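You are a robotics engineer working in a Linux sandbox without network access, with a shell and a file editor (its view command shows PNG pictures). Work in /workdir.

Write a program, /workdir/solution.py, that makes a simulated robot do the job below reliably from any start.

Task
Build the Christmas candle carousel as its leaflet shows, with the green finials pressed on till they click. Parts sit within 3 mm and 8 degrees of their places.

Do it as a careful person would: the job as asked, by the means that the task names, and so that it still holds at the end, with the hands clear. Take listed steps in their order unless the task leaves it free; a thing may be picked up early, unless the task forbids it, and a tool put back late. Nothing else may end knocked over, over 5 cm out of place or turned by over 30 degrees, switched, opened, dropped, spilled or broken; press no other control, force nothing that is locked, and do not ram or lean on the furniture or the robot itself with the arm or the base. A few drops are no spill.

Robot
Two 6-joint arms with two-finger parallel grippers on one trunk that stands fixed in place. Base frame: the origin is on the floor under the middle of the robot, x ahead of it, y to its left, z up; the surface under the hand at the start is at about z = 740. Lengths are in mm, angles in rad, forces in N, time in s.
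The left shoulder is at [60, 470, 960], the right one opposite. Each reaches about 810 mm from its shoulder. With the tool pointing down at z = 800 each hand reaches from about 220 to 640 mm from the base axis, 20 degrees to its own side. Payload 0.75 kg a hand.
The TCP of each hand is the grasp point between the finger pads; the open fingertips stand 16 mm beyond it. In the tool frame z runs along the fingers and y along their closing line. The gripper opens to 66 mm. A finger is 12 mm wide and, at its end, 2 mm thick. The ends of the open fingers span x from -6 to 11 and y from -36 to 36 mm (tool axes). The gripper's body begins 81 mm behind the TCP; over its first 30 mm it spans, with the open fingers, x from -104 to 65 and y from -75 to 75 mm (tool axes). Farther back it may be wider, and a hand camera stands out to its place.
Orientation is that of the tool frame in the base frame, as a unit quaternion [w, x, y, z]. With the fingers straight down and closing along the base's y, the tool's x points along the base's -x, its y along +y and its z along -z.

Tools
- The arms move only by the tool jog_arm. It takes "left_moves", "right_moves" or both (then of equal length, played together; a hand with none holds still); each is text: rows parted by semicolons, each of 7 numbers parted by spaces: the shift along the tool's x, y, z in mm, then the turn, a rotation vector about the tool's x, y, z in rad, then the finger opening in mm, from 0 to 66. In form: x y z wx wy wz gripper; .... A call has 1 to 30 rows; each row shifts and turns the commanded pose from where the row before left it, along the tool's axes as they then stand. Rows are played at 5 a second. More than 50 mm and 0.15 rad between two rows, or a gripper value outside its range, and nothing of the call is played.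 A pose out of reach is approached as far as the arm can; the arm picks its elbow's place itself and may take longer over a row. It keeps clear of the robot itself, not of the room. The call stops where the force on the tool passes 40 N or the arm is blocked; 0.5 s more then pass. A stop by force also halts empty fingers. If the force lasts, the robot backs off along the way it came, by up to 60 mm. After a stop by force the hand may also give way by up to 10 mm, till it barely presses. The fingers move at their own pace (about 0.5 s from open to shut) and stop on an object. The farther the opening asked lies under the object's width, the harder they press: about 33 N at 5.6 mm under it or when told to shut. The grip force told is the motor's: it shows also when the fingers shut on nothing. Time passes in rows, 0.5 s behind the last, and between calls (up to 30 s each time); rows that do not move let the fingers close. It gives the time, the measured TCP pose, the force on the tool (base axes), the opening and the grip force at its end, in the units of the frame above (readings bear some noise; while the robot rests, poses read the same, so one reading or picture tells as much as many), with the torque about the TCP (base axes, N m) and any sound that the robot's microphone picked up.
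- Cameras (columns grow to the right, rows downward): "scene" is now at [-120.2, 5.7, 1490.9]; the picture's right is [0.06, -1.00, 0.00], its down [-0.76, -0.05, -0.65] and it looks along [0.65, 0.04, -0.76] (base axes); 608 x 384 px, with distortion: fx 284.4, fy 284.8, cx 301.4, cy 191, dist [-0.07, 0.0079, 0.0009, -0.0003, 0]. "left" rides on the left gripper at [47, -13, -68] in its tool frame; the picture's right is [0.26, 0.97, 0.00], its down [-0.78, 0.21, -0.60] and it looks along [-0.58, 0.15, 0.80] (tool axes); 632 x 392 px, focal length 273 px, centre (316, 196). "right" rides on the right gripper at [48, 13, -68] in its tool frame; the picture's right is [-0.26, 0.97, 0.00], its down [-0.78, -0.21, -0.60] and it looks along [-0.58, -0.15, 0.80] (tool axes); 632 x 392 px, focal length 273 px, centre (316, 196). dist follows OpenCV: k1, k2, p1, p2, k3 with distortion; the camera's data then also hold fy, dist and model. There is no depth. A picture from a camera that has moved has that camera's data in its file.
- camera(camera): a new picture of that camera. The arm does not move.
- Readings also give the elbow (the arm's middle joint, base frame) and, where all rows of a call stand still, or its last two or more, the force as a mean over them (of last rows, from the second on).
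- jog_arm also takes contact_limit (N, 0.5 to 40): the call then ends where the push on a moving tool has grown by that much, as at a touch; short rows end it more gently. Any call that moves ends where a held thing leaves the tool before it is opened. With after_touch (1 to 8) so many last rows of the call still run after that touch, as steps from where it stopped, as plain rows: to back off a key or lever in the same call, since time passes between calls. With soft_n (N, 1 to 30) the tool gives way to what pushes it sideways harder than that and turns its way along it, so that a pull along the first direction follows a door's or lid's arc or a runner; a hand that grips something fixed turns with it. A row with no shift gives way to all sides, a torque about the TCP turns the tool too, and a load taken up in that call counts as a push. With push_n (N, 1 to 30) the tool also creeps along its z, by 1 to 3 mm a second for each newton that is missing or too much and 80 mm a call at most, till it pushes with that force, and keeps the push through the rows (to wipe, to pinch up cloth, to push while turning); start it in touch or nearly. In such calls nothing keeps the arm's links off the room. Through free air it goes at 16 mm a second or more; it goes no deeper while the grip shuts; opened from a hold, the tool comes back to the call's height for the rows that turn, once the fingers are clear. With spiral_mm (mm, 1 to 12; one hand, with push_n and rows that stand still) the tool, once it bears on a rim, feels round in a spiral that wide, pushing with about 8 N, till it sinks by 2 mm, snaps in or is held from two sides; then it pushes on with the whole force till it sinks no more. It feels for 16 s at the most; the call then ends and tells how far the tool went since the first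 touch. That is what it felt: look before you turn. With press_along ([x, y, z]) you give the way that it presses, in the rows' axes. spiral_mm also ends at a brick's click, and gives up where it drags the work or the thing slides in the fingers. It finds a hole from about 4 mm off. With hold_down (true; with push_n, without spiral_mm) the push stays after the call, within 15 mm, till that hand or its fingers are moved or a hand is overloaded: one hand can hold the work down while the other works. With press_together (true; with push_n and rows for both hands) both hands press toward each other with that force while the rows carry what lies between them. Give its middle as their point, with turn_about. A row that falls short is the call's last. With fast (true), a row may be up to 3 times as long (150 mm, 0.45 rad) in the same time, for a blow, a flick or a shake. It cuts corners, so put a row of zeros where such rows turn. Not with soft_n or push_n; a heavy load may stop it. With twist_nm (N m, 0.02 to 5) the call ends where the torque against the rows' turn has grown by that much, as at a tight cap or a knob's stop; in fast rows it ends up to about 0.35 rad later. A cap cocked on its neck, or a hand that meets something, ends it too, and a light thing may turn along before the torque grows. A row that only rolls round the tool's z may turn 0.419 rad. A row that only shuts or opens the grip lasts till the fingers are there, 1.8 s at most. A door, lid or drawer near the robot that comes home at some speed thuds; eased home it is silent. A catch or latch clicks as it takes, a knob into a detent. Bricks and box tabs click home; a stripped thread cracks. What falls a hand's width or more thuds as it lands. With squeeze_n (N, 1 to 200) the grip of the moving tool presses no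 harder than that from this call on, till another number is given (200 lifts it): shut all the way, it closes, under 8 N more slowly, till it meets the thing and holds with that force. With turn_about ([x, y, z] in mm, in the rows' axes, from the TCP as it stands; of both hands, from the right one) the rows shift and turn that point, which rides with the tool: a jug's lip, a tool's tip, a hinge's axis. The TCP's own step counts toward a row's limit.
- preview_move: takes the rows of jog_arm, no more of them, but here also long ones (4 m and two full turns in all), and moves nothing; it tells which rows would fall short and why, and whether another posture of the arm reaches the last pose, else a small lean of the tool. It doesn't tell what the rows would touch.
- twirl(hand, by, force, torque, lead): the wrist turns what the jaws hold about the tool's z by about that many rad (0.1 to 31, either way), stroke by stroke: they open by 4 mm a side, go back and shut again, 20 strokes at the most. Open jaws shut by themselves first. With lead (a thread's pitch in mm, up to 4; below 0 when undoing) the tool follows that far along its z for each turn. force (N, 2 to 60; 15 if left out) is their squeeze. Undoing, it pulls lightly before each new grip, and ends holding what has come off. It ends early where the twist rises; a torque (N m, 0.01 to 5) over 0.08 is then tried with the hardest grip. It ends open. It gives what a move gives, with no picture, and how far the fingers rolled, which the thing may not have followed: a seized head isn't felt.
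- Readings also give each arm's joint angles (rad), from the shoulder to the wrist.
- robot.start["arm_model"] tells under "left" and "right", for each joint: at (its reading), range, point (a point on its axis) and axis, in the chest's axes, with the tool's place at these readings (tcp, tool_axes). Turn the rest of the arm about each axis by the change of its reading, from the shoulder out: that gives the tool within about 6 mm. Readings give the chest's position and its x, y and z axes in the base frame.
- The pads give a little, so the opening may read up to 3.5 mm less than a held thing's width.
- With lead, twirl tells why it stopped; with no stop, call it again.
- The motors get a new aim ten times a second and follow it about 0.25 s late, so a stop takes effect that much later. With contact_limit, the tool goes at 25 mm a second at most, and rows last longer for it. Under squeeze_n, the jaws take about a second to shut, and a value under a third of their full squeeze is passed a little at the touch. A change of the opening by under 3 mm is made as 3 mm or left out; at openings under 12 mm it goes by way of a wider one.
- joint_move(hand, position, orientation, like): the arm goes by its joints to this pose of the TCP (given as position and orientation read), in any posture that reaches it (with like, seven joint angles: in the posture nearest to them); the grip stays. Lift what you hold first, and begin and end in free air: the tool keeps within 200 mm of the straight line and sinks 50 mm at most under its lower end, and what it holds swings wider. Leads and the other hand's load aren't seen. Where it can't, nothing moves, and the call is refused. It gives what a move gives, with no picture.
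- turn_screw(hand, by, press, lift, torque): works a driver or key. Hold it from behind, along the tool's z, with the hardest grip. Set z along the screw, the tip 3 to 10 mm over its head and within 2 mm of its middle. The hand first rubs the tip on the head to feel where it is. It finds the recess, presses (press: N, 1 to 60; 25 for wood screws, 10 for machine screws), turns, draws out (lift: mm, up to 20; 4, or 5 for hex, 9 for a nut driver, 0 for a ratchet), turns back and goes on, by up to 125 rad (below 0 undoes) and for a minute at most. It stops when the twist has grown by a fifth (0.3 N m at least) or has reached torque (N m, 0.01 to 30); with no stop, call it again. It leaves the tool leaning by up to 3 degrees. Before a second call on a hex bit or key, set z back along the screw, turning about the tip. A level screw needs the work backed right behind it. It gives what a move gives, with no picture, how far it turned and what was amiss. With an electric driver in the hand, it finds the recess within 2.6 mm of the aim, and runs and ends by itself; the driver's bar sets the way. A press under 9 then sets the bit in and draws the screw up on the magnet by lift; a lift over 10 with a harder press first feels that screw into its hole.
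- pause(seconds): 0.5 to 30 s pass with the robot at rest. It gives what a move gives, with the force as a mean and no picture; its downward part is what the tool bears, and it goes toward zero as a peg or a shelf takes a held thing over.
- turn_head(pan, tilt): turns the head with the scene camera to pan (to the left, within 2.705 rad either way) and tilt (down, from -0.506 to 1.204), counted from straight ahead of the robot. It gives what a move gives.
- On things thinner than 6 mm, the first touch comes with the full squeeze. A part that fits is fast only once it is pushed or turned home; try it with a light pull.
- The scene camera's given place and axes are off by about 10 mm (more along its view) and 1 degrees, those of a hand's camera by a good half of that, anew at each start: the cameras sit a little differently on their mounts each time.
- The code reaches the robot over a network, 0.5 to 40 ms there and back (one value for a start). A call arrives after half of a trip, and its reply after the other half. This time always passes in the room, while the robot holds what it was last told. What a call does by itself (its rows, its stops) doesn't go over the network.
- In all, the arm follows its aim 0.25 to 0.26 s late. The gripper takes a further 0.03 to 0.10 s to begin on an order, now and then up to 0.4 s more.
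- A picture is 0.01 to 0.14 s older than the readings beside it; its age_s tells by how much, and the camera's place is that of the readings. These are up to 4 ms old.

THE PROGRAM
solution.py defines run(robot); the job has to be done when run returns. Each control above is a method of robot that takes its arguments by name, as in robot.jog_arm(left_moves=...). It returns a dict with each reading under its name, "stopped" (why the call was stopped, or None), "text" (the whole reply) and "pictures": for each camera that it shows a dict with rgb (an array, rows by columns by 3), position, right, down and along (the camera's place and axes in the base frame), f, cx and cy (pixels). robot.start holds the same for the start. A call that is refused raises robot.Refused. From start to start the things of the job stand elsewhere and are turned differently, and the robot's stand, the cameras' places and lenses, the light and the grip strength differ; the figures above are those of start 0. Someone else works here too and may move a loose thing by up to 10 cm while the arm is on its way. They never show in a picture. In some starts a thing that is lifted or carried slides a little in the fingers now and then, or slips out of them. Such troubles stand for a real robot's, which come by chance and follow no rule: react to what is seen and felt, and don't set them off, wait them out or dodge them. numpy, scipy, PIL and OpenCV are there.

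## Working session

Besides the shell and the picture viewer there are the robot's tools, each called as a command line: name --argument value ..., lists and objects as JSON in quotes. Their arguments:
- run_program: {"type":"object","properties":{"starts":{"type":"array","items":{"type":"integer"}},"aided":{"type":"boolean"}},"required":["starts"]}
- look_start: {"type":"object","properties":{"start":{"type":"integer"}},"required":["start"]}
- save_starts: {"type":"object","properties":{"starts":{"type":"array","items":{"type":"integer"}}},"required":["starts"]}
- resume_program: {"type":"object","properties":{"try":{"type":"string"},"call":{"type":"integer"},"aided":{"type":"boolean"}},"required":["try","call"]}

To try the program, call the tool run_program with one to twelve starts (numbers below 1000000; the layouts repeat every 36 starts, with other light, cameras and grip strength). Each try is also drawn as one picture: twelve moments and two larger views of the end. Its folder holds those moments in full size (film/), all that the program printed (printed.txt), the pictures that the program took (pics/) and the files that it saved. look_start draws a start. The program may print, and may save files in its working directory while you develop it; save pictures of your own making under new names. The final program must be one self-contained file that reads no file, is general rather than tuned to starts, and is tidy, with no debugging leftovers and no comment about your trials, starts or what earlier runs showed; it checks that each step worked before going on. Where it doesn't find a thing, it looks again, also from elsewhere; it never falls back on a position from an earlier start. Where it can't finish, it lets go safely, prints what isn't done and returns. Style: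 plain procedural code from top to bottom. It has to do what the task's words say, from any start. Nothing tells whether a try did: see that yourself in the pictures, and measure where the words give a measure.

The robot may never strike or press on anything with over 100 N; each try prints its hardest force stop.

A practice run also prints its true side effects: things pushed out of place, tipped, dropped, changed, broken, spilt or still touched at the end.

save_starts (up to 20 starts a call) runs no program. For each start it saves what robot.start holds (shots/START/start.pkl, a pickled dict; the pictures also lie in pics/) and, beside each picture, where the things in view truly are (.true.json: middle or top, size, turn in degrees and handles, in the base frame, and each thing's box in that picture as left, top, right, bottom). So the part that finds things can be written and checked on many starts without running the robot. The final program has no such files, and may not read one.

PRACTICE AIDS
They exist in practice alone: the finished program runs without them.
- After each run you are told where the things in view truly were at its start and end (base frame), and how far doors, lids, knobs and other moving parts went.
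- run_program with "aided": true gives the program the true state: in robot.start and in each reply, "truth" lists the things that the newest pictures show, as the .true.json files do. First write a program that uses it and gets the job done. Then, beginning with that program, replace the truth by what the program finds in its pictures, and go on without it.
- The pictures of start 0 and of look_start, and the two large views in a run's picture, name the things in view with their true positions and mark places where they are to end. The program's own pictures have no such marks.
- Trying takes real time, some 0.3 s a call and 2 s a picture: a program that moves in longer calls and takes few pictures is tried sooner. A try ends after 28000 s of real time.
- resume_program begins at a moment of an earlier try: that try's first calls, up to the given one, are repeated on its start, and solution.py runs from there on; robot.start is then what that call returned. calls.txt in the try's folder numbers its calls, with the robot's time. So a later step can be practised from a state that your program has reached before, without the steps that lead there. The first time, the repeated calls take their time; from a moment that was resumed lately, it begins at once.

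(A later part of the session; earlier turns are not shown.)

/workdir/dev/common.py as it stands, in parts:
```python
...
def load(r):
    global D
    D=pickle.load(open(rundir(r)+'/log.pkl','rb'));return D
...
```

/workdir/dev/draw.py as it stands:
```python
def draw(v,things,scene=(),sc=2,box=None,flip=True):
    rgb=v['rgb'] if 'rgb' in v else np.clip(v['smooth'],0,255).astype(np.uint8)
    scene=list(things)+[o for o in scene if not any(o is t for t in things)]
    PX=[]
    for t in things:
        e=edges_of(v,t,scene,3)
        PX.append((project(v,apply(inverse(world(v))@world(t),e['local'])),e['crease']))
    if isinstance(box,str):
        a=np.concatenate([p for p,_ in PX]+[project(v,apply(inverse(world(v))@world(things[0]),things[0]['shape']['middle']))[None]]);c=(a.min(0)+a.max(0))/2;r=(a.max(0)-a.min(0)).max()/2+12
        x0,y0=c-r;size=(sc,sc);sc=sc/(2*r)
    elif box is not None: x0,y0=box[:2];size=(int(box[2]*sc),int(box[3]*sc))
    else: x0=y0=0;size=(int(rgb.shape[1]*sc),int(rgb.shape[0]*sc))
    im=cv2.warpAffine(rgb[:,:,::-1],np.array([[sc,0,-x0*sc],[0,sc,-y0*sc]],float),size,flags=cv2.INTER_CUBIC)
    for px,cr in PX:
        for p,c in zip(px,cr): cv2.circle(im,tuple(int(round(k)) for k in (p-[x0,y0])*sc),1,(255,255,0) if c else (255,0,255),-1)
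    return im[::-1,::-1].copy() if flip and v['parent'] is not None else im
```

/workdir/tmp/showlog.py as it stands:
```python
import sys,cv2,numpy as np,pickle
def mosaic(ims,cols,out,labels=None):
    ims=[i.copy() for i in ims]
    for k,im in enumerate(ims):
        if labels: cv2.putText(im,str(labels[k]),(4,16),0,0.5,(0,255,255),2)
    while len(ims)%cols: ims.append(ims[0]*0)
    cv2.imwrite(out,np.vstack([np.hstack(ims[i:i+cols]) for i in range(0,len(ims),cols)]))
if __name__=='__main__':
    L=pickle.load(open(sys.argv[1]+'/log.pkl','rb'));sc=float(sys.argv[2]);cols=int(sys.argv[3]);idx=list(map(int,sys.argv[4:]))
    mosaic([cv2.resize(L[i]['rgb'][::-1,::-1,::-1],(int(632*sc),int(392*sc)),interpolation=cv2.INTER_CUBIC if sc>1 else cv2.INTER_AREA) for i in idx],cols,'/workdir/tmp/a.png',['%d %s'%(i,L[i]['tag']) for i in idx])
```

run_program --starts '[228,236,261,264,272,289,294,288,270,274,287,276]'

```text
start 228: the program ran to its end; ended at 1740 s after 1236 calls; force stops 0; side effects: none; picture: runs/036_start228/film.png
truly, at the start (base frame, mm): turned pillar middle [486.0, 436.0, 811.0], turned -90.0 degrees; carousel candle middle [432.0, 436.0, 782.0], turned -90.0 degrees; turned pillar middle [486.0, 382.0, 811.0], turned -90.0 degrees; carousel candle middle [432.0, 382.0, 782.0], turned -90.0 degrees; turned pillar middle [486.0, 328.0, 811.0], turned -90.0 degrees; carousel candle middle [432.0, 328.0, 782.0], turned -90.0 degrees; turned pillar middle [486.0, 274.0, 811.0], turned -90.0 degrees; carousel candle middle [432.0, 274.0, 782.0], turned -90.0 degrees; carol singer middle [261.0, 370.0, 749.0], turned 71.0 degrees; carol singer middle [358.0, 348.0, 783.0], turned 12.0 degrees; carol singer middle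 [404.0, 506.0, 749.0], turned -176.0 degrees; carousel platform middle [493.0, -104.0, 831.0], turned -80.0 degrees; red top cross middle [328.0, -152.0, 769.0], turned -80.0 degrees; wooden rotor middle [465.0, -312.0, 776.0], turned -28.0 degrees; green finial middle [336.0, 479.0, 748.0], turned 102.0 degrees; green finial middle [386.0, 420.0, 766.0], turned 101.0 degrees
truly, at the end (base frame, mm): turned pillar middle [334.0, 136.0, 826.0], turned -128.0 degrees; carousel candle middle [363.0, 192.0, 796.0], turned 168.0 degrees; turned pillar middle [427.0, 182.0, 826.0], turned -153.0 degrees; carousel candle middle [324.0, 72.0, 796.0], turned -12.0 degrees; turned pillar middle [380.0, 42.0, 826.0], turned -109.0 degrees; carousel candle middle [483.0, 152.0, 796.0], turned 105.0 degrees; turned pillar middle [473.0, 89.0, 826.0], turned 130.0 degrees; carousel candle middle [443.0, 33.0, 796.0], turned -32.0 degrees; carol singer middle [379.0, 132.0, 805.0], turned -180.0 degrees; carol singer middle [399.0, 82.0, 805.0], turned -20.0 degrees; carousel platform middle [404.0, 113.0, 846.0], turned -9.0 degrees; red top cross middle [404.0, 112.0, 884.0], turned -63.0 degrees; wooden rotor middle [404.0, 113.0, 933.0], turned 96.0 degrees; green finial middle [334.0, 136.0, 894.0], turned 91.0 degrees; green finial middle [473.0, 89.0, 894.0], turned -129.0 degrees; green finial middle [380.0, 42.0, 894.0], turned -165.0 degrees
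[c1236 v318] END calls 1236 robot s 1740.30 real 2686.35 cpu 395.20

start 236: the program ran to its end; ended at 1450 s after 1078 calls; force stops 0; side effects: none; picture: runs/036_start236/film.png
truly, at the start (base frame, mm): turned pillar middle [525.0, 436.0, 811.0], turned -91.0 degrees; carousel candle middle [471.0, 436.0, 782.0], turned -91.0 degrees; turned pillar middle [524.0, 382.0, 811.0], turned -91.0 degrees; carousel candle middle [470.0, 382.0, 782.0], turned -91.0 degrees; turned pillar middle [523.0, 328.0, 811.0], turned -91.0 degrees; carousel candle middle [469.0, 328.0, 782.0], turned -91.0 degrees; turned pillar middle [522.0, 274.0, 811.0], turned -91.0 degrees; carousel candle middle [468.0, 274.0, 782.0], turned -91.0 degrees; carol singer middle [591.0, 323.0, 749.0], turned 93.0 degrees; carol singer middle [298.0, 280.0, 749.0], turned 101.0 degrees; carol singer middle [446.0, 224.0, 749.0], turned 130.0 degrees; carousel platform middle [558.0, -112.0, 831.0], turned -96.0 degrees; red top cross middle [355.0, -98.0, 769.0], turned -166.0 degrees; wooden rotor middle [508.0, -245.0, 776.0], turned -96.0 degrees; green finial middle [294.0, 472.0, 748.0], turned -88.0 degrees; green finial middle [400.0, 311.0, 766.0], turned -89.0 degrees
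truly, at the end (base frame, mm): turned pillar middle [396.0, 108.0, 826.0], turned -158.0 degrees; carousel candle middle [428.0, 163.0, 796.0], turned -170.0 degrees; turned pillar middle [490.0, 152.0, 826.0], turned -142.0 degrees; carousel candle middle [384.0, 46.0, 796.0], turned -80.0 degrees; turned pillar middle [440.0, 14.0, 826.0], turned -110.0 degrees; carousel candle middle [546.0, 121.0, 796.0], turned 86.0 degrees; turned pillar middle [534.0, 58.0, 826.0], turned -165.0 degrees; carousel candle middle [503.0, 2.0, 796.0], turned -3.0 degrees; carol singer middle [439.0, 100.0, 805.0], turned -25.0 degrees; carol singer middle [493.0, 97.0, 805.0], turned -162.0 degrees; carol singer middle [463.0, 52.0, 805.0], turned -78.0 degrees; carousel platform middle [465.0, 83.0, 846.0], turned -124.0 degrees; red top cross middle [465.0, 83.0, 884.0], turned -154.0 degrees; wooden rotor middle [465.0, 84.0, 933.0], turned 26.0 degrees; green finial middle [440.0, 14.0, 894.0], turned -131.0 degrees; green finial middle [534.0, 58.0, 894.0], turned 66.0 degrees
[c1078 v276] END calls 1078 robot s 1450.30 real 2343.44 cpu 297.96

start 261: the program ran to its end; ended at 1402 s after 1039 calls; force stops 0; side effects: none; picture: runs/036_start261/film.png
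truly, at the start (base frame, mm): turned pillar middle [447.0, 436.0, 811.0], turned -86.0 degrees; carousel candle middle [393.0, 433.0, 782.0], turned -86.0 degrees; turned pillar middle [450.0, 382.0, 811.0], turned -86.0 degrees; carousel candle middle [396.0, 379.0, 782.0], turned -86.0 degrees; turned pillar middle [454.0, 329.0, 811.0], turned -86.0 degrees; carousel candle middle [400.0, 325.0, 782.0], turned -86.0 degrees; turned pillar middle [457.0, 275.0, 811.0], turned -86.0 degrees; carousel candle middle [404.0, 271.0, 782.0], turned -86.0 degrees; carol singer middle [341.0, 402.0, 783.0], turned -86.0 degrees; carol singer middle [290.0, 381.0, 783.0], turned -143.0 degrees; carousel platform middle [487.0, -98.0, 831.0], turned -89.0 degrees; red top cross middle [317.0, -122.0, 769.0], turned -89.0 degrees; wooden rotor middle [496.0, -273.0, 776.0], turned 73.0 degrees; green finial middle [301.0, 514.0, 748.0], turned 154.0 degrees; green finial middle [342.0, 255.0, 766.0], turned 157.0 degrees; green finial middle [277.0, 341.0, 766.0], turned -61.0 degrees
truly, at the end (base frame, mm): turned pillar middle [331.0, 127.0, 826.0], turned -114.0 degrees; carousel candle middle [360.0, 184.0, 796.0], turned -85.0 degrees; turned pillar middle [423.0, 175.0, 826.0], turned -147.0 degrees; carousel candle middle [322.0, 63.0, 796.0], turned 4.0 degrees; turned pillar middle [379.0, 34.0, 826.0], turned -108.0 degrees; carousel candle middle [479.0, 146.0, 796.0], turned -151.0 degrees; turned pillar middle [471.0, 83.0, 826.0], turned 135.0 degrees; carousel candle middle [441.0, 26.0, 796.0], turned -25.0 degrees; carol singer middle [429.0, 117.0, 805.0], turned 62.0 degrees; carol singer middle [376.0, 122.0, 805.0], turned -107.0 degrees;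 carol singer middle [398.0, 74.0, 805.0], turned 179.0 degrees; carousel platform middle [401.0, 105.0, 846.0], turned -126.0 degrees; red top cross middle [401.0, 105.0, 884.0], turned -62.0 degrees; wooden rotor middle [401.0, 104.0, 933.0], turned -156.0 degrees; green finial middle [331.0, 127.0, 894.0], turned -166.0 degrees; green finial middle [423.0, 175.0, 894.0], turned 63.0 degrees
[c1039 v273] END calls 1039 robot s 1402.00 real 2230.64 cpu 260.89

start 264: the program ran to its end; ended at 1616 s after 1142 calls; force stops 0; side effects: none; picture: runs/036_start264/film.png
truly, at the start (base frame, mm): turned pillar middle [486.0, 436.0, 811.0], turned -90.0 degrees; carousel candle middle [432.0, 436.0, 782.0], turned -90.0 degrees; turned pillar middle [486.0, 382.0, 811.0], turned -90.0 degrees; carousel candle middle [432.0, 382.0, 782.0], turned -90.0 degrees; turned pillar middle [486.0, 328.0, 811.0], turned -90.0 degrees; carousel candle middle [432.0, 328.0, 782.0], turned -90.0 degrees; turned pillar middle [486.0, 274.0, 811.0], turned -90.0 degrees; carousel candle middle [432.0, 274.0, 782.0], turned -90.0 degrees; carol singer middle [261.0, 370.0, 749.0], turned 71.0 degrees; carol singer middle [358.0, 348.0, 783.0], turned 12.0 degrees; carol singer middle [404.0, 506.0, 749.0], turned -176.0 degrees; carousel platform middle [493.0, -104.0, 831.0], turned -80.0 degrees; red top cross middle [328.0, -152.0, 769.0], turned -80.0 degrees; wooden rotor middle [465.0, -312.0, 776.0], turned -28.0 degrees; green finial middle [336.0, 479.0, 748.0], turned 102.0 degrees; green finial middle [386.0, 420.0, 766.0], turned 101.0 degrees
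truly, at the end (base frame, mm): turned pillar middle [332.0, 134.0, 826.0], turned -135.0 degrees; carousel candle middle [362.0, 190.0, 796.0], turned 169.0 degrees; turned pillar middle [425.0, 180.0, 826.0], turned -152.0 degrees; carousel candle middle [322.0, 70.0, 796.0], turned -14.0 degrees; turned pillar middle [378.0, 41.0, 826.0], turned -109.0 degrees; carousel candle middle [482.0, 150.0, 796.0], turned 176.0 degrees; turned pillar middle [471.0, 87.0, 826.0], turned 130.0 degrees; carousel candle middle [441.0, 30.0, 796.0], turned -31.0 degrees; carol singer middle [429.0, 124.0, 805.0], turned -154.0 degrees; carol singer middle [400.0, 79.0, 805.0], turned -12.0 degrees; carol singer middle [375.0, 126.0, 805.0], turned 57.0 degrees; carousel platform middle [402.0, 110.0, 846.0], turned -2.0 degrees; red top cross middle [402.0, 110.0, 884.0], turned -64.0 degrees; wooden rotor middle [402.0, 110.0, 933.0], turned 103.0 degrees; green finial middle [332.0, 134.0, 894.0], turned -136.0 degrees; green finial middle [471.0, 87.0, 894.0], turned -131.0 degrees
[c1142 v299] END calls 1142 robot s 1616.10 real 2474.44 cpu 315.59

start 272: the program ran to its end; ended at 523 s after 362 calls; force stops 0; side effects: none; picture: runs/036_start272/film.png
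truly, at the start (base frame, mm): turned pillar middle [524.0, 436.0, 811.0], turned -91.0 degrees; carousel candle middle [470.0, 437.0, 782.0], turned -91.0 degrees; turned pillar middle [524.0, 382.0, 811.0], turned -91.0 degrees; carousel candle middle [470.0, 383.0, 782.0], turned -91.0 degrees; turned pillar middle [523.0, 328.0, 811.0], turned -91.0 degrees; carousel candle middle [469.0, 329.0, 782.0], turned -91.0 degrees; turned pillar middle [522.0, 274.0, 811.0], turned -91.0 degrees; carousel candle middle [468.0, 275.0, 782.0], turned -91.0 degrees; carol singer middle [590.0, 323.0, 749.0], turned 93.0 degrees; carol singer middle [298.0, 280.0, 749.0], turned 101.0 degrees; carol singer middle [446.0, 224.0, 749.0], turned 130.0 degrees; carousel platform middle [558.0, -111.0, 831.0], turned -96.0 degrees; red top cross middle [355.0, -98.0, 769.0], turned -166.0 degrees; wooden rotor middle [508.0, -245.0, 776.0], turned -96.0 degrees; green finial middle [293.0, 472.0, 748.0], turned -88.0 degrees; green finial middle [400.0, 311.0, 766.0], turned -89.0 degrees
truly, at the end (base frame, mm): turned pillar middle [524.0, 436.0, 811.0], turned -91.0 degrees; carousel candle middle [470.0, 437.0, 782.0], turned -91.0 degrees; turned pillar middle [524.0, 382.0, 811.0], turned -91.0 degrees; carousel candle middle [470.0, 383.0, 782.0], turned -91.0 degrees; turned pillar middle [523.0, 328.0, 811.0], turned -91.0 degrees; carousel candle middle [469.0, 329.0, 782.0], turned -91.0 degrees; turned pillar middle [522.0, 274.0, 811.0], turned -91.0 degrees; carousel candle middle [468.0, 275.0, 782.0], turned -91.0 degrees; carol singer middle [590.0, 323.0, 749.0], turned 93.0 degrees; carol singer middle [298.0, 280.0, 749.0], turned 101.0 degrees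; carol singer middle [446.0, 224.0, 749.0], turned 130.0 degrees; carousel platform middle [558.0, -111.0, 831.0], turned -96.0 degrees; red top cross middle [355.0, -98.0, 769.0], turned -166.0 degrees; wooden rotor middle [508.0, -245.0, 776.0], turned -96.0 degrees; green finial middle [293.0, 472.0, 748.0], turned -88.0 degrees; green finial middle [400.0, 311.0, 766.0], turned -89.0 degrees
Stopped because the left arm could not be calibrated.
Not done: platform, 0 of 1 in place.
Not done: singer, 0 of 3 in place.
Not done: pillar, 0 of 4 in place.
Not done: cross, 0 of 1 in place.
Not done: finial, 0 of 4 in place.
Not done: candle, 0 of 4 in place.
Not done: rotor, 0 of 1 in place.
[c362 v96] END calls 362 robot s 523.10 real 760.51 cpu 87.36

start 289: the program ran to its end; ended at 1457 s after 1053 calls; force stops 3, the hardest at 44 N; side effects: none; picture: runs/036_start289/film.png
truly, at the start (base frame, mm): turned pillar middle [536.0, 436.0, 811.0], turned -90.0 degrees; carousel candle middle [482.0, 436.0, 782.0], turned -90.0 degrees; turned pillar middle [536.0, 382.0, 811.0], turned -90.0 degrees; carousel candle middle [482.0, 382.0, 782.0], turned -90.0 degrees; turned pillar middle [536.0, 328.0, 811.0], turned -90.0 degrees; carousel candle middle [482.0, 328.0, 782.0], turned -90.0 degrees; turned pillar middle [536.0, 274.0, 811.0], turned -90.0 degrees; carousel candle middle [482.0, 274.0, 782.0], turned -90.0 degrees; carol singer middle [575.0, 210.0, 749.0], turned -155.0 degrees; carol singer middle [320.0, 417.0, 749.0], turned 112.0 degrees; carol singer middle [569.0, 351.0, 765.0], turned -18.0 degrees; carousel platform middle [537.0, -100.0, 831.0], turned -84.0 degrees; red top cross middle [346.0, -179.0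, 769.0], turned 10.0 degrees; wooden rotor middle [533.0, -294.0, 776.0], turned 172.0 degrees; green finial middle [327.0, 451.0, 748.0], turned 167.0 degrees; green finial middle [392.0, 339.0, 766.0], turned 85.0 degrees
truly, at the end (base frame, mm): turned pillar middle [391.0, 103.0, 826.0], turned -107.0 degrees; carousel candle middle [419.0, 159.0, 796.0], turned -177.0 degrees; turned pillar middle [483.0, 151.0, 826.0], turned -149.0 degrees; carousel candle middle [382.0, 39.0, 796.0], turned -81.0 degrees; turned pillar middle [439.0, 11.0, 826.0], turned -107.0 degrees; carousel candle middle [539.0, 122.0, 796.0], turned 74.0 degrees; turned pillar middle [531.0, 59.0, 826.0], turned -158.0 degrees; carousel candle middle [502.0, 2.0, 796.0], turned 2.0 degrees; carol singer middle [434.0, 98.0, 805.0], turned -160.0 degrees; carol singer middle [488.0, 95.0, 805.0], turned -115.0 degrees; carol singer middle [458.0, 50.0, 805.0], turned -172.0 degrees; carousel platform middle [460.0, 81.0, 846.0], turned -4.0 degrees; red top cross middle [461.0, 81.0, 884.0], turned 118.0 degrees; wooden rotor middle [460.0, 81.0, 933.0], turned -79.0 degrees; green finial middle [439.0, 11.0, 894.0], turned -176.0 degrees; green finial middle [531.0, 59.0, 894.0], turned 62.0 degrees
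[c1053 v276] END calls 1053 robot s 1457.30 real 2372.99 cpu 345.53

start 294: the program ran to its end; ended at 1425 s after 1044 calls; force stops 0; side effects: none; picture: runs/036_start294/film.png
truly, at the start (base frame, mm): turned pillar middle [514.0, 422.0, 811.0], turned -98.0 degrees; carousel candle middle [461.0, 429.0, 782.0], turned -98.0 degrees; turned pillar middle [507.0, 368.0, 811.0], turned -98.0 degrees; carousel candle middle [454.0, 376.0, 782.0], turned -98.0 degrees; turned pillar middle [500.0, 315.0, 811.0], turned -98.0 degrees; carousel candle middle [446.0, 322.0, 782.0], turned -98.0 degrees; turned pillar middle [493.0, 261.0, 811.0], turned -98.0 degrees; carousel candle middle [439.0, 269.0, 782.0], turned -98.0 degrees; carol singer middle [365.0, 538.0, 749.0], turned 119.0 degrees; carol singer middle [549.0, 404.0, 765.0], turned -141.0 degrees; carol singer middle [329.0, 395.0, 783.0], turned -32.0 degrees; carousel platform middle [537.0, -100.0, 831.0], turned -85.0 degrees; red top cross middle [338.0, -164.0, 769.0], turned 145.0 degrees; wooden rotor middle [571.0, -302.0, 776.0], turned 57.0 degrees; green finial middle [337.0, 502.0, 748.0], turned 88.0 degrees; green finial middle [408.0, 263.0, 766.0], turned -121.0 degrees
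truly, at the end (base frame, mm): turned pillar middle [381.0, 133.0, 827.0], turned -137.0 degrees; carousel candle middle [409.0, 190.0, 796.0], turned 169.0 degrees; turned pillar middle [473.0, 180.0, 826.0], turned -144.0 degrees; carousel candle middle [371.0, 70.0, 796.0], turned -26.0 degrees; turned pillar middle [428.0, 40.0, 826.0], turned -112.0 degrees; carousel candle middle [529.0, 151.0, 796.0], turned 96.0 degrees; turned pillar middle [521.0, 88.0, 827.0], turned -57.0 degrees; carousel candle middle [491.0, 32.0, 796.0], turned 24.0 degrees; carol singer middle [424.0, 127.0, 805.0], turned -4.0 degrees; carol singer middle [477.0, 125.0, 805.0], turned -88.0 degrees; carol singer middle [450.0, 80.0, 805.0], turned 144.0 degrees; carousel platform middle [450.0, 111.0, 846.0], turned -1.0 degrees; red top cross middle [451.0, 110.0, 884.0], turned 117.0 degrees; wooden rotor middle [450.0, 111.0, 933.0], turned 149.0 degrees; green finial middle [380.0, 133.0, 894.0], turned -63.0 degrees; green finial middle [428.0, 40.0, 894.0], turned -160.0 degrees
[c1044 v265] END calls 1044 robot s 1425.00 real 2311.73 cpu 305.96

start 288: the program ran to its end; ended at 1452 s after 1096 calls; force stops 0; side effects: none; picture: runs/036_start288/film.png
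truly, at the start (base frame, mm): turned pillar middle [554.0, 435.0, 811.0], turned -87.0 degrees; carousel candle middle [500.0, 432.0, 782.0], turned -87.0 degrees; turned pillar middle [557.0, 381.0, 811.0], turned -87.0 degrees; carousel candle middle [503.0, 378.0, 782.0], turned -87.0 degrees; turned pillar middle [560.0, 327.0, 811.0], turned -87.0 degrees; carousel candle middle [506.0, 324.0, 782.0], turned -87.0 degrees; turned pillar middle [564.0, 273.0, 811.0], turned -87.0 degrees; carousel candle middle [510.0, 270.0, 782.0], turned -87.0 degrees; carol singer middle [464.0, 386.0, 783.0], turned -158.0 degrees; carol singer middle [428.0, 491.0, 749.0], turned 1.0 degrees; carol singer middle [382.0, 279.0, 783.0], turned -100.0 degrees; carousel platform middle [552.0, -131.0, 831.0], turned -95.0 degrees; red top cross middle [380.0, -135.0, 769.0], turned -95.0 degrees; wooden rotor middle [471.0, -308.0, 777.0], turned -90.0 degrees; green finial middle [316.0, 496.0, 748.0], turned 109.0 degrees; green finial middle [380.0, 248.0, 766.0], turned 85.0 degrees
truly, at the end (base frame, mm): turned pillar middle [380.0, 128.0, 826.0], turned -164.0 degrees; carousel candle middle [410.0, 184.0, 796.0], turned -124.0 degrees; turned pillar middle [474.0, 173.0, 826.0], turned -139.0 degrees; carousel candle middle [369.0, 65.0, 796.0], turned -42.0 degrees; turned pillar middle [425.0, 34.0, 826.0], turned -113.0 degrees; carousel candle middle [530.0, 142.0, 796.0], turned -139.0 degrees; turned pillar middle [519.0, 79.0, 826.0], turned -166.0 degrees; carousel candle middle [487.0, 23.0, 796.0], turned -4.0 degrees; carol singer middle [477.0, 117.0, 805.0], turned 15.0 degrees; carol singer middle [423.0, 122.0, 805.0], turned -4.0 degrees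; carol singer middle [446.0, 73.0, 805.0], turned -134.0 degrees; carousel platform middle [449.0, 104.0, 846.0], turned -125.0 degrees; red top cross middle [449.0, 104.0, 884.0], turned -65.0 degrees; wooden rotor middle [449.0, 104.0, 933.0], turned 69.0 degrees; green finial middle [380.0, 128.0, 894.0], turned -132.0 degrees; green finial middle [519.0, 79.0, 894.0], turned 88.0 degrees
[c1096 v288] END calls 1096 robot s 1451.70 real 2320.56 cpu 292.60

start 270: the program ran to its end; ended at 1460 s after 1146 calls; force stops 0; side effects: none; picture: runs/036_start270/film.png
truly, at the start (base frame, mm): turned pillar middle [587.0, 427.0, 811.0], turned -96.0 degrees; carousel candle middle [534.0, 433.0, 782.0], turned -96.0 degrees; turned pillar middle [582.0, 374.0, 811.0], turned -96.0 degrees; carousel candle middle [528.0, 379.0, 782.0], turned -96.0 degrees; turned pillar middle [576.0, 320.0, 811.0], turned -96.0 degrees; carousel candle middle [523.0, 325.0, 782.0], turned -96.0 degrees; turned pillar middle [571.0, 266.0, 811.0], turned -96.0 degrees; carousel candle middle [517.0, 272.0, 782.0], turned -96.0 degrees; carol singer middle [403.0, 317.0, 783.0], turned 82.0 degrees; carol singer middle [492.0, 502.0, 749.0], turned -171.0 degrees; carol singer middle [445.0, 305.0, 783.0], turned -50.0 degrees; carousel platform middle [581.0, -114.0, 831.0], turned -84.0 degrees; red top cross middle [384.0, -137.0, 769.0], turned 13.0 degrees; wooden rotor middle [560.0, -255.0, 776.0], turned -84.0 degrees; green finial middle [353.0, 474.0, 748.0], turned 93.0 degrees; green finial middle [475.0, 364.0, 766.0], turned 42.0 degrees
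truly, at the end (base frame, mm): turned pillar middle [428.0, 134.0, 826.0], turned -131.0 degrees; carousel candle middle [460.0, 190.0, 796.0], turned -154.0 degrees; turned pillar middle [523.0, 179.0, 826.0], turned -140.0 degrees; carousel candle middle [418.0, 72.0, 796.0], turned -58.0 degrees; turned pillar middle [473.0, 40.0, 826.0], turned -111.0 degrees; carousel candle middle [578.0, 148.0, 796.0], turned 119.0 degrees; turned pillar middle [567.0, 85.0, 826.0], turned 120.0 degrees; carousel candle middle [536.0, 29.0, 796.0], turned -3.0 degrees; carol singer middle [526.0, 123.0, 805.0], turned 114.0 degrees; carol singer middle [472.0, 127.0, 805.0], turned 26.0 degrees; carol singer middle [495.0, 78.0, 805.0], turned -109.0 degrees; carousel platform middle [498.0, 109.0, 846.0], turned -124.0 degrees; red top cross middle [497.0, 109.0, 884.0], turned 25.0 degrees; wooden rotor middle [497.0, 110.0, 933.0], turned -20.0 degrees; green finial middle [523.0, 179.0, 894.0], turned 83.0 degrees; green finial middle [473.0, 40.0, 894.0], turned 174.0 degrees
[c1146 v295] END calls 1146 robot s 1460.40 real 2245.29 cpu 275.98

start 274: the program ran to its end; ended at 647 s after 463 calls; force stops 0; side effects: none; picture: runs/036_start274/film.png
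truly, at the start (base frame, mm): turned pillar middle [501.0, 382.0, 811.0], turned -90.0 degrees; carousel candle middle [447.0, 382.0, 782.0], turned -90.0 degrees; turned pillar middle [501.0, 328.0, 811.0], turned -90.0 degrees; carousel candle middle [447.0, 328.0, 782.0], turned -90.0 degrees; turned pillar middle [501.0, 274.0, 811.0], turned -90.0 degrees; carousel candle middle [447.0, 274.0, 782.0], turned -90.0 degrees; turned pillar middle [501.0, 220.0, 811.0], turned -90.0 degrees; carousel candle middle [447.0, 220.0, 782.0], turned -90.0 degrees; carol singer middle [401.0, 376.0, 783.0], turned -122.0 degrees; carol singer middle [403.0, 202.0, 783.0], turned 33.0 degrees; carol singer middle [466.0, 441.0, 749.0], turned 172.0 degrees; carousel platform middle [504.0, -134.0, 831.0], turned -85.0 degrees; red top cross middle [306.0, -157.0, 769.0], turned -2.0 degrees; wooden rotor middle [490.0, -339.0, 776.0], turned 88.0 degrees; green finial middle [271.0, 414.0, 748.0], turned 126.0 degrees; green finial middle [320.0, 316.0, 766.0], turned 171.0 degrees
truly, at the end (base frame, mm): turned pillar middle [501.0, 382.0, 811.0], turned -90.0 degrees; carousel candle middle [447.0, 382.0, 782.0], turned -90.0 degrees; turned pillar middle [501.0, 328.0, 811.0], turned -90.0 degrees; carousel candle middle [447.0, 328.0, 782.0], turned -90.0 degrees; turned pillar middle [501.0, 274.0, 811.0], turned -90.0 degrees; carousel candle middle [447.0, 274.0, 782.0], turned -90.0 degrees; turned pillar middle [501.0, 220.0, 811.0], turned -90.0 degrees; carousel candle middle [447.0, 220.0, 782.0], turned -90.0 degrees; carol singer middle [401.0, 376.0, 783.0], turned -122.0 degrees; carol singer middle [403.0, 202.0, 783.0], turned 33.0 degrees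; carol singer middle [466.0, 441.0, 749.0], turned 172.0 degrees; carousel platform middle [504.0, -134.0, 831.0], turned -85.0 degrees; red top cross middle [306.0, -157.0, 769.0], turned -2.0 degrees; wooden rotor middle [490.0, -339.0, 776.0], turned 88.0 degrees; green finial middle [271.0, 414.0, 748.0], turned 126.0 degrees; green finial middle [320.0, 316.0, 766.0], turned 171.0 degrees
Stopped because the right arm was stopped on its way.
Not done: platform, 0 of 1 in place.
Not done: singer, 0 of 3 in place.
Not done: pillar, 0 of 4 in place.
Not done: cross, 0 of 1 in place.
Not done: finial, 0 of 4 in place.
Not done: candle, 0 of 4 in place.
Not done: rotor, 0 of 1 in place.
[c463 v119] END calls 463 robot s 646.90 real 895.87 cpu 100.07

start 287: the program ran to its end; ended at 1348 s after 1059 calls; force stops 1, the hardest at 40 N; side effects: none; picture: runs/036_start287/film.png
truly, at the start (base frame, mm): turned pillar middle [514.0, 383.0, 811.0], turned -93.0 degrees; carousel candle middle [460.0, 386.0, 782.0], turned -93.0 degrees; turned pillar middle [511.0, 329.0, 811.0], turned -93.0 degrees; carousel candle middle [457.0, 332.0, 782.0], turned -93.0 degrees; turned pillar middle [508.0, 275.0, 811.0], turned -93.0 degrees; carousel candle middle [454.0, 278.0, 782.0], turned -93.0 degrees; turned pillar middle [505.0, 221.0, 811.0], turned -93.0 degrees; carousel candle middle [451.0, 224.0, 782.0], turned -93.0 degrees; carol singer middle [295.0, 335.0, 749.0], turned -97.0 degrees; carol singer middle [414.0, 364.0, 783.0], turned -29.0 degrees; carol singer middle [372.0, 349.0, 783.0], turned -93.0 degrees; carousel platform middle [539.0, -148.0, 831.0], turned -88.0 degrees; red top cross middle [332.0, -172.0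, 769.0], turned -94.0 degrees; wooden rotor middle [478.0, -346.0, 776.0], turned -1.0 degrees; green finial middle [356.0, 461.0, 748.0], turned 171.0 degrees; green finial middle [580.0, 391.0, 748.0], turned -94.0 degrees
truly, at the end (base frame, mm): turned pillar middle [380.0, 82.0, 826.0], turned -155.0 degrees; carousel candle middle [410.0, 138.0, 796.0], turned -176.0 degrees; turned pillar middle [473.0, 128.0, 826.0], turned -146.0 degrees; carousel candle middle [370.0, 19.0, 796.0], turned -71.0 degrees; turned pillar middle [427.0, -11.0, 826.0], turned -109.0 degrees; carousel candle middle [530.0, 99.0, 796.0], turned 113.0 degrees; turned pillar middle [520.0, 36.0, 826.0], turned 160.0 degrees; carousel candle middle [490.0, -20.0, 796.0], turned -25.0 degrees; carol singer middle [423.0, 73.0, 805.0], turned -179.0 degrees; carol singer middle [476.0, 75.0, 805.0], turned 173.0 degrees; carol singer middle [451.0, 28.0, 805.0], turned -146.0 degrees; carousel platform middle [450.0, 59.0, 846.0], turned -118.0 degrees; red top cross middle [450.0, 59.0, 884.0], turned 27.0 degrees; wooden rotor middle [450.0, 59.0, 933.0], turned 122.0 degrees; green finial middle [473.0, 128.0, 894.0], turned 37.0 degrees; green finial middle [380.0, 82.0, 894.0], turned -122.0 degrees
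[c1059 v298] END calls 1059 robot s 1347.90 real 2312.02 cpu 281.42

start 276: the program ran to its end; ended at 1384 s after 1050 calls; force stops 0; side effects: none; picture: runs/036_start276/film.png
truly, at the start (base frame, mm): turned pillar middle [539.0, 383.0, 811.0], turned -92.0 degrees; carousel candle middle [485.0, 384.0, 782.0], turned -92.0 degrees; turned pillar middle [537.0, 329.0, 811.0], turned -92.0 degrees; carousel candle middle [483.0, 330.0, 782.0], turned -92.0 degrees; turned pillar middle [536.0, 275.0, 811.0], turned -92.0 degrees; carousel candle middle [482.0, 276.0, 782.0], turned -92.0 degrees; turned pillar middle [534.0, 221.0, 811.0], turned -92.0 degrees; carousel candle middle [480.0, 222.0, 782.0], turned -92.0 degrees; carol singer middle [430.0, 359.0, 783.0], turned -92.0 degrees; carol singer middle [309.0, 234.0, 749.0], turned -103.0 degrees; carol singer middle [443.0, 410.0, 783.0], turned 177.0 degrees; carousel platform middle [556.0, -157.0, 831.0], turned -95.0 degrees; red top cross middle [349.0, -149.0, 769.0], turned -116.0 degrees; wooden rotor middle [474.0, -350.0, 776.0], turned 96.0 degrees; green finial middle [317.0, 342.0, 748.0], turned -2.0 degrees; green finial middle [421.0, 275.0, 766.0], turned -16.0 degrees
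truly, at the end (base frame, mm): turned pillar middle [378.0, 83.0, 826.0], turned -146.0 degrees; carousel candle middle [407.0, 140.0, 796.0], turned -160.0 degrees; turned pillar middle [471.0, 131.0, 826.0], turned -145.0 degrees; carousel candle middle [370.0, 20.0, 796.0], turned -54.0 degrees; turned pillar middle [426.0, -9.0, 826.0], turned -108.0 degrees; carousel candle middle [527.0, 102.0, 796.0], turned 90.0 degrees; turned pillar middle [519.0, 39.0, 826.0], turned 156.0 degrees; carousel candle middle [489.0, -18.0, 796.0], turned 45.0 degrees; carol singer middle [447.0, 30.0, 805.0], turned -127.0 degrees; carol singer middle [422.0, 78.0, 805.0], turned 49.0 degrees; carol singer middle [476.0, 75.0, 805.0], turned 9.0 degrees; carousel platform middle [449.0, 61.0, 846.0], turned -123.0 degrees; red top cross middle [448.0, 61.0, 884.0], turned -62.0 degrees; wooden rotor middle [449.0, 61.0, 933.0], turned -108.0 degrees; green finial middle [378.0, 83.0, 894.0], turned 132.0 degrees; green finial middle [426.0, -9.0, 894.0], turned 171.0 degrees
[c1050 v271] END calls 1050 robot s 1384.10 real 2222.57 cpu 265.65
```

```bash
cd /workdir && ./chk 036; cat runs/036_start272/log.txt | cut -c1-200 | head -70; echo ------; cat runs/036_start274/log.txt | cut -c1-260 | head -70
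```

```text
228:[c358 v90] TROUBLE the singer does not sit right
228:[c465 v116] TROUBLE the singer is not where it was
228:[c499 v124] rescue singer [416. 163. 776.] [3.85 3.26 5.65 3.25 inf 3.11 3.12]
236:[c747 v184] rescue finial [525. 516. 747.] [2.68 3.09 2.58 inf 2.39 4.31 2.61]
236:[c1070 v274] TROUBLE the right arm was stopped on its way
261:[c414 v108] TROUBLE the right arm was stopped on its way
261:[c536 v139] TROUBLE the pillar does not sit right
261:[c969 v255] TROUBLE the right arm was stopped on its way
264:[c584 v154] TROUBLE the right arm was stopped on its way
264:[c1012 v263] TROUBLE the left arm was stopped on its way
264:[c1074 v281] TROUBLE the right arm was stopped on its way
270:[c501 v125] TROUBLE the right arm was stopped on its way
270:[c831 v207] rescue finial [611. 294. 747.] [2.01 inf 1.71 2.01 inf inf 1.71]
272:[c104 v26] TROUBLE in survey the right arm was stopped on its way
272:[c208 v54] TROUBLE in survey the right arm was stopped on its way
272:[c312 v82] TROUBLE in survey the right arm was stopped on its way
274:[c117 v29] TROUBLE in survey the right arm was stopped on its way
274:[c232 v59] TROUBLE in survey the right arm was stopped on its way
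274:[c347 v89] TROUBLE in survey the right arm was stopped on its way
276:[c603 v157] TROUBLE the finial is not where it was
288:[c756 v196] TROUBLE the right arm was stopped on its way
288:[c1075 v284] TROUBLE the right arm was stopped on its way
289:[c68 v17] FRICTION STOPPED stopped (right hand): the force on the tool passed its limit at 44 N (the readings are from after t
289:[c766 v194] FRICTION STOPPED stopped (right hand): the force on the tool passed its limit at 40 N (the readings are from after
289:[c767 v194] FRICTION STOPPED stopped (right hand): the force on the tool passed its limit at 43 N (the readings are from after
294:[c357 v91] TROUBLE the pillar is not where it was
228:4 236:4 261:4 264:4 270:4 272:0 274:0 276:4 287:4 288:4 289:4 294:4 
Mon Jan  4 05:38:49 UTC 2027
[c9 v1] mount left [-1.25 -2.86 -2.67 -5.35  6.63 -3.68] [0.95]
[c51 v13] offsets left 12 1.43 [ -0.     8.42 -10.36  12.19  18.29  45.96] [485.94 112.1  740.  ]
[c57 v14] mount right [-0.29 -3.83  0.71 -1.31 -5.97  2.1 ] [0.96]
[c100 v26] offsets right 12 1.82 [-26.61   5.25  -4.5   87.19   7.02  91.02] [484.65 112.94 740.  ]
[c101 v26] REFUSED right it found no way there; nothing moved [-0.   -1.46  2.15  0.    1.85 -0.  ]
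[c104 v26] JOG right None time: 150.9
left_position: [175.6, 470.0, 1128.7]
left_orientation: [0.073, 0.0, 0.997, 0.001]
left_contact_force: [6.0, -2.5, 6.3]
left_wrist_torque: [-0.07, -0.24, 0.0]
left_gripper_width: 66.0
left_grip_force: 0.0
left_joint angles: [0.005, -0.852, 0.0, 1.997, -0.002, 1.852, 0.002]
left_elbow: [-
[c104 v26] TROUBLE in survey the right arm was stopped on its way
[c111 v28] mount left [-1.33 -2.83 -2.88 -6.31  7.4  -3.53] [0.94]
[c141 v37] fix left 0.52 [-1.85  0.15  8.05  0.   -0.01 -0.  ]
[c157 v41] offsets left 13 1.03 [ -0.     8.22 -10.49  12.35  18.12  47.21] [486.02 112.04 740.  ]
[c162 v42] mount right [-0.5  -3.74  0.57 -0.74 -3.74  2.21] [0.99]
[c203 v54] offsets right 12 1.87 [-27.1    3.06  -2.85  87.88   6.9   93.48] [484.52 112.52 740.  ]
[c205 v54] REFUSED right it found no way there; nothing moved [-0.   -1.46  2.15  0.    1.85 -0.  ]
[c208 v54] JOG right None time: 301.6
left_position: [175.5, 469.1, 1128.9]
left_orientation: [0.074, 0.003, 0.997, 0.0]
left_contact_force: [5.4, -0.1, 7.1]
left_wrist_torque: [-0.05, -0.28, -0.05]
left_gripper_width: 66.0
left_grip_force: 0.0
left_joint angles: [0.009, -0.853, 0.0, 1.997, 0.0, 1.852, 0.002]
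left_elbow: [-1
[c208 v54] TROUBLE in survey the right arm was stopped on its way
[c215 v56] mount left [-1.38 -2.85 -2.81 -6.02  7.84 -3.64] [0.95]
[c245 v65] fix left 0.52 [-2.65 -2.8  11.13 -0.   -0.01 -0.01]
[c261 v69] offsets left 13 1.45 [ -0.01   8.4  -10.51  12.11  17.94  47.27] [485.98 111.99 740.  ]
[c266 v70] mount right [-0.4  -3.77  0.64 -0.7  -4.78  2.15] [0.99]
[c307 v82] offsets right 12 1.84 [-27.55   4.3   -2.52  87.97   6.74  91.94] [484.63 112.35 740.  ]
[c307 v82] route room right 1.00 [7.56 9.8 ]
[c307 v82] route room right 1.00 [7.56 9.8 ]
[c309 v82] REFUSED right it found no way there; nothing moved [-0.   -1.46  2.15  0.    1.85 -0.  ]
[c312 v82] JOG right None time: 453.8
left_position: [175.5, 470.0, 1128.8]
left_orientation: [0.072, -0.001, 0.997, 0.0]
left_contact_force: [5.9, -2.3, 6.4]
left_wrist_torque: [0.07, -0.31, 0.05]
left_gripper_width: 66.0
left_grip_force: 0.1
left_joint angles: [0.0, -0.852, 0.0, 1.997, -0.002, 1.854, 0.002]
left_elbow: [-1
[c312 v82] TROUBLE in survey the right arm was stopped on its way
[c319 v84] mount left [-1.29 -2.8  -2.88 -5.9   7.03 -3.49] [0.95]
[c349 v93] fix left 0.57 [ -2.35 -13.44  12.06  -0.04  -0.01  -0.01]
[c361 v96] offsets left 12 10.12 [ 0.    7.47 -9.59 12.22 18.62 46.39] [485.82 112.38 740.  ]
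[c362 v96] END calls 362 robot s 523.10 real 760.51 cpu 87.36
[c362 v96] SAVE end
------
[c9 v1] mount left [-0.2   5.15 -0.71 -9.29  1.93  3.99] [0.95]
[c51 v13] offsets left 12 1.77 [  0.    -2.33  -0.46 -84.7   28.27  14.11] [417.71  45.83 740.  ]
[c56 v14] mount right [  7.07   3.62   4.75 -12.1   -9.22   3.45] [0.99]
[c97 v26] offsets right 12 1.78 [ 1.63 -2.35 -8.29 15.55  2.08 20.97] [432.69  60.59 740.  ]
[c113 v29] route room right 0.95 [9.8 9.8]
[c113 v29] route room right 0.95 [9.8 9.8]
[c115 v29] REFUSED right it found no way there; nothing moved [-0.   -1.46  2.15 -0.    1.85  0.  ]
[c117 v29] JOG right None time: 163.2
left_position: [175.1, 471.2, 1128.8]
left_orientation: [0.074, -0.002, 0.997, -0.001]
left_contact_force: [4.8, -1.9, 6.2]
left_wrist_torque: [0.05, -0.19, 0.06]
left_gripper_width: 66.1
left_grip_force: 0.0
left_joint angles: [-0.014, -0.855, 0.0, 1.998, 0.002, 1.852, -0.01]
left_elbow
[c117 v29] TROUBLE in survey the right arm was stopped on its way
[c124 v31] mount left [ -0.14   5.29  -1.2  -10.55   1.51   4.23] [0.94]
[c166 v43] offsets left 12 1.84 [  0.    -1.05  -1.43 -84.72  28.57  13.58] [417.86  45.57 740.  ]
[c171 v44] mount right [  7.07   3.73   4.62 -11.57  -9.02   3.45] [0.99]
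[c212 v56] offsets right 12 1.85 [ 1.89 -2.2  -8.63 15.88  2.71 22.17] [432.61  60.45 740.  ]
[c228 v59] route room right 0.95 [9.8 9.8]
[c228 v59] route room right 0.95 [9.8 9.8]
[c230 v59] REFUSED right it found no way there; nothing moved [-0.   -1.46  2.15 -0.    1.85  0.  ]
[c232 v59] JOG right None time: 322.5
left_position: [175.1, 470.6, 1128.6]
left_orientation: [0.075, -0.001, 0.997, 0.0]
left_contact_force: [4.3, 1.3, 6.7]
left_wrist_torque: [-0.02, -0.2, 0.0]
left_gripper_width: 66.1
left_grip_force: 0.1
left_joint angles: [-0.009, -0.857, 0.0, 1.998, 0.002, 1.85, -0.007]
left_elbow: [-1
[c232 v59] TROUBLE in survey the right arm was stopped on its way
[c239 v61] mount left [ 0.05  5.28 -1.01 -9.56 -0.45  3.86] [0.94]
[c281 v73] offsets left 12 1.68 [ -0.    -1.41  -0.88 -84.67  28.58  13.48] [417.81  45.64 740.  ]
[c286 v74] mount right [  6.99   3.82   4.5  -11.22  -7.96   3.71] [0.99]
[c327 v86] offsets right 12 1.89 [ 1.32 -2.02 -8.2  15.65  1.72 21.34] [432.99  60.66 740.  ]
[c343 v89] route room right 0.96 [9.8 9.8]
[c343 v89] route room right 0.96 [9.8 9.8]
[c345 v89] REFUSED right it found no way there; nothing moved [-0.   -1.46  2.15 -0.    1.85  0.  ]
[c347 v89] JOG right None time: 482.7
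left_position: [175.1, 470.3, 1128.8]
left_orientation: [0.076, -0.002, 0.997, 0.002]
left_contact_force: [5.3, -1.7, 6.5]
left_wrist_torque: [-0.05, -0.27, -0.01]
left_gripper_width: 66.1
left_grip_force: 0.1
left_joint angles: [0.005, -0.857, 0.0, 1.998, -0.003, 1.848, 0.007]
left_elbo
[c347 v89] TROUBLE in survey the right arm was stopped on its way
[c354 v91] mount left [-0.06  5.29 -1.08 -9.79  0.68  4.14] [0.94]
[c396 v103] offsets left 12 1.41 [ -0.    -1.39  -0.6  -84.47  28.31  12.82] [417.94  45.72 740.  ]
[c401 v104] mount right [  7.     3.61   4.77 -12.07  -8.51   3.45] [0.99]
[c442 v116] offsets right 12 1.68 [ 1.46 -1.38 -8.97 15.63  2.49 21.6 ] [432.71  60.39 740.  ]
[c458 v119] route room right 0.95 [9.8 9.8]
[c458 v119] route room right 0.95 [9.8 9.8]
[c460 v119] REFUSED right it found no way there; nothing moved [-0.   -1.46  2.15 -0.    1.85  0.  ]
[c462 v119] JOG right None time: 645.5
left_position: [174.8, 470.9, 1128.6]
left_orientation: [0.075, 0.001, 0.997, 0.0]
left_contact_force: [5.9, -2.0, 6.8]
left_wrist_torque: [-0.06, -0.26, -0.01]
left_gripper_width: 66.1
left_grip_force: 0.0
left_joint angles: [-0.007, -0.857, 0.0, 1.998, 0.002, 1.85, -0.009]
left_elbow: 
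[c463 v119] END calls 463 robot s 646.90 real 895.87 cpu 100.07
[c463 v119] SAVE end
```

```bash
cd /workdir/dev && export OMP_NUM_THREADS=1 && python3 - <<'E'
from common import *
D=load('36_272')
for i in range(99,105):
    n,k,r=D['moves'][i];print(i+1,n,str(k)[:150]);
    if r: print('   ',r['right_joint angles'],r['right_position'],[l for l in r['text'].splitlines() if not l.startswith(('left_','right_','chest','head','time'))])
E
grep -h "REFUSED" ../runs/03[0134]_*/log.txt | sed 's/\[c[0-9]* v[0-9]*\] //' | cut -c1-170 | awk '{print}' | sort | uniq -c | sort -rn | head -40; echo; grep -h "REFUSED" ../runs/036_*/log.txt | cut -c1-170 | head -40
```

```text
100 camera {'camera': 'right'}
     15 REFUSED right it found no way there; nothing moved [-0.   -1.36  2.15  0.    1.6  -0.  ]
     10 REFUSED right it found no way there; nothing moved [-0.   -1.36  2.15 -0.    1.6   0.  ]
      8 REFUSED right it found no way there; nothing moved [-0.   -1.36  2.14  0.    1.6  -0.  ]
      2 REFUSED right it found no way there; nothing moved [ 1.    0.16  2.24  1.1  -0.51 -0.71]
      2 REFUSED left it found no way there; nothing moved [-1.19  0.55  1.18  0.73  0.77  2.07]
      2 REFUSED left it found no way there; nothing moved [-1.03 -0.06  2.15 -0.21 -0.3   0.14]
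      2 REFUSED left it found no way there; nothing moved [-1.02  0.52  1.88 -0.77 -0.56  0.53]
      2 REFUSED left it found no way there; nothing moved [-1.    0.15  1.95 -0.06 -0.48  0.06]
      2 REFUSED left it found no way there; nothing moved [-0.87  0.48  1.44 -1.01  0.11 -0.44]
      2 REFUSED left it found no way there; nothing moved [-0.86  0.17  1.9  -0.4   0.34  1.25]
      2 REFUSED left it found no way there; nothing moved [-0.85  0.48  1.42 -1.1   0.19 -0.36]
      2 REFUSED left it found no way there; nothing moved [-0.85  0.48  1.42 -1.06  0.19 -0.42]
      2 REFUSED left it found no way there; nothing moved [-0.85  0.47  1.43 -1.08  0.19 -0.38]
      2 REFUSED left it found no way there; nothing moved [-0.8   0.71  0.89 -0.34  0.68 -2.61]
      2 REFUSED left it found no way there; nothing moved [-0.8   0.7   0.91 -0.35  0.67 -2.59]
      2 REFUSED left it found no way there; nothing moved [-0.8   0.7   0.9  -0.36  0.68 -2.57]
      2 REFUSED left it found no way there; nothing moved [-0.79  0.69  0.93 -0.35  0.66 -2.61]
      2 REFUSED left it found no way there; nothing moved [-0.79  0.4   1.61 -0.1   0.4   1.3 ]
      2 REFUSED left it found no way there; nothing moved [-0.77  0.25  2.36  0.09 -1.22 -0.02]
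      2 REFUSED left it found no way there; nothing moved [-0.76  0.26  2.33  0.1  -1.2  -0.03]
      2 REFUSED left it found no way there; nothing moved [-0.7   0.18  2.22  0.97 -0.6  -0.78]
      2 REFUSED left it found no way there; nothing moved [-0.68  0.2   2.17  1.13 -0.61 -0.9 ]
      2 REFUSED left it found no way there; nothing moved [-0.65  0.24  2.11  1.23 -0.67 -0.95]
      2 REFUSED left it found no way there; nothing moved [-0.59  0.45  1.43 -1.06  0.61 -1.72]
      2 REFUSED left it found no way there; nothing moved [-0.58  0.22  2.21  0.01 -0.21 -1.17]
      2 REFUSED left it found no way there; nothing moved [-0.45  0.44  1.76  0.2   0.05 -1.22]
      2 REFUSED left it found no way there; nothing moved [-0.42  0.31  1.95 -0.15  0.07 -1.02]
      2 REFUSED left it found no way there; nothing moved [-0.38  0.04  2.49  0.49 -0.25  0.89]
      2 REFUSED left it found no way there; nothing moved [-0.34  0.43  1.58 -1.46  0.49  0.02]
      2 REFUSED left it found no way there; nothing moved [-0.33  0.5   1.65  1.11 -1.   -0.73]
      2 REFUSED left it found no way there; nothing moved [-0.19  0.31  1.85  0.26  0.56 -0.98]
      2 REFUSED left it found no way there; nothing moved [ 0.01  0.16  1.84  0.69  0.49 -1.49]
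      1 REFUSED right it found no way there; nothing moved [0.95 0.38 1.63 0.71 0.13 0.94]
      1 REFUSED right it found no way there; nothing moved [-0.01 -1.36  2.16  0.01  1.6  -0.  ]
      1 REFUSED right it found no way there; nothing moved [-0.01 -1.36  2.16  0.    1.6  -0.  ]
      1 REFUSED right it found no way there; nothing moved [-0.   -1.37  2.16  0.    1.6  -0.  ]
      1 REFUSED right it found no way there; nothing moved [-0.   -1.36  2.15 -0.01  1.59  0.01]
      1 REFUSED right it found no way there; nothing moved [-0.   -1.36  2.15  0.    1.6  -0.01]
      1 REFUSED right it found no way there; nothing moved [-0.   -1.36  2.15  0.    1.6   0.  ]
      1 REFUSED right it found no way there; nothing moved [-0.   -1.36  2.15  0.    1.59 -0.  ]

[c548 v132] REFUSED left it found no way there; nothing moved [-0.68  0.33  2.41  0.4  -0.94 -0.16]
[c638 v158] REFUSED right it found no way there; nothing moved [-0.01 -1.46  2.15  0.    1.85 -0.01]
[c684 v172] REFUSED right it found no way there; nothing moved [-0.   -1.46  2.16 -0.    1.85 -0.  ]
[c882 v222] REFUSED left it found no way there; nothing moved [-1.29  0.8   0.75  1.15  1.85  1.42]
[c886 v222] REFUSED right it found no way there; nothing moved [ 0.   -1.46  2.15 -0.    1.85  0.  ]
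[c925 v228] REFUSED left it found no way there; nothing moved [-0.24  0.51  1.35 -1.22  1.88  2.2 ]
[c973 v238] REFUSED left it found no way there; nothing moved [-0.42  0.15  2.18 -1.51  1.11 -0.78]
[c479 v122] REFUSED right it found no way there; nothing moved [-0.01 -1.46  2.15  0.    1.85 -0.01]
[c558 v140] REFUSED right it found no way there; nothing moved [ 0.01 -1.46  2.15 -0.01  1.85  0.  ]
[c669 v166] REFUSED right it found no way there; nothing moved [ 0.   -1.46  2.15 -0.01  1.85  0.  ]
[c795 v192] REFUSED left it found no way there; nothing moved [-1.12  0.29  1.63  0.86  1.14 -1.88]
[c919 v226] REFUSED left it found no way there; nothing moved [-0.27  0.89  0.69 -0.81  1.57  1.58]
[c1067 v274] REFUSED right it found no way there; nothing moved [-0.   -1.46  2.15  0.    1.85  0.  ]
[c229 v58] REFUSED left it found no way there; nothing moved [-0.87 -0.86  1.99  0.58  1.1  -2.68]
[c277 v70] REFUSED left it found no way there; nothing moved [-0.49  0.89  0.69 -0.55  1.84  2.  ]
[c318 v80] REFUSED right it found no way there; nothing moved [-0.   -1.46  2.15 -0.    1.85 -0.01]
[c389 v100] REFUSED right it found no way there; nothing moved [ 0.01 -1.46  2.15 -0.01  1.85  0.01]
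[c391 v100] REFUSED right it found no way there; nothing moved [ 0.75  0.21  1.76  0.78  0.71 -1.42]
[c411 v108] REFUSED right it found no way there; nothing moved [-0.   -1.46  2.15 -0.    1.85  0.  ]
[c518 v132] REFUSED right it found no way there; nothing moved [-0.   -1.46  2.15  0.    1.85 -0.  ]
[c753 v193] REFUSED left it found no way there; nothing moved [-0.34 -0.86  1.99 -0.86  1.68 -0.98]
[c754 v193] REFUSED left it found no way there; nothing moved [-0.59 -0.34  2.26 -0.87  0.65 -0.24]
[c966 v255] REFUSED right it found no way there; nothing moved [-0.   -1.46  2.15 -0.    1.85  0.  ]
[c491 v126] REFUSED right it found no way there; nothing moved [-0.01 -1.46  2.15  0.    1.84 -0.01]
[c581 v154] REFUSED right it found no way there; nothing moved [-0.   -1.46  2.15  0.    1.85 -0.  ]
[c756 v196] REFUSED left it found no way there; nothing moved [-1.3   0.79  0.77  1.15  1.84  1.41]
[c804 v206] REFUSED left it found no way there; nothing moved [-0.25  0.64  1.2  -1.32  1.96  1.91]
[c1009 v263] REFUSED left it found no way there; nothing moved [ 0.   -1.46  2.15 -0.    1.85  0.  ]
[c1071 v281] REFUSED right it found no way there; nothing moved [-0.   -1.46  2.15 -0.    1.85  0.  ]
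[c17 v4] REFUSED left it found no way there; nothing moved [-1.   -0.86  1.99 -1.49 -0.68  0.44]
[c439 v107] REFUSED left it found no way there; nothing moved [-0.46  0.56  0.9  -0.75  1.17  1.45]
[c498 v125] REFUSED right it found no way there; nothing moved [-0.   -1.46  2.15 -0.    1.85  0.  ]
[c694 v179] REFUSED left it found no way there; nothing moved [-0.48  0.28  1.38 -0.99  0.73 -1.7 ]
[c792 v199] REFUSED left it found no way there; nothing moved [-0.25  0.76  0.93 -0.96  1.67 -1.23]
[c793 v199] REFUSED left it found no way there; nothing moved [ 0.02  0.21  1.76  0.66  0.56 -1.44]
[c794 v199] REFUSED left it found no way there; nothing moved [ 0.15 -0.06  2.17  1.46  0.   -1.54]
[c797 v199] REFUSED left it found no way there; nothing moved [ 0.02  0.21  1.76  0.66  0.56 -1.44]
[c877 v215] REFUSED right it found no way there; nothing moved [ 0.88  0.34  1.62  0.71  0.45 -0.93]
[c998 v249] REFUSED left it found no way there; nothing moved [-0.24  0.91  0.65 -0.73  1.56  1.56]
[c101 v26] REFUSED right it found no way there; nothing moved [-0.   -1.46  2.15  0.    1.85 -0.  ]Traceback (most recent call last):
  File "<stdin>", line 5, in <module>
KeyError: 'right_joint angles'
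```

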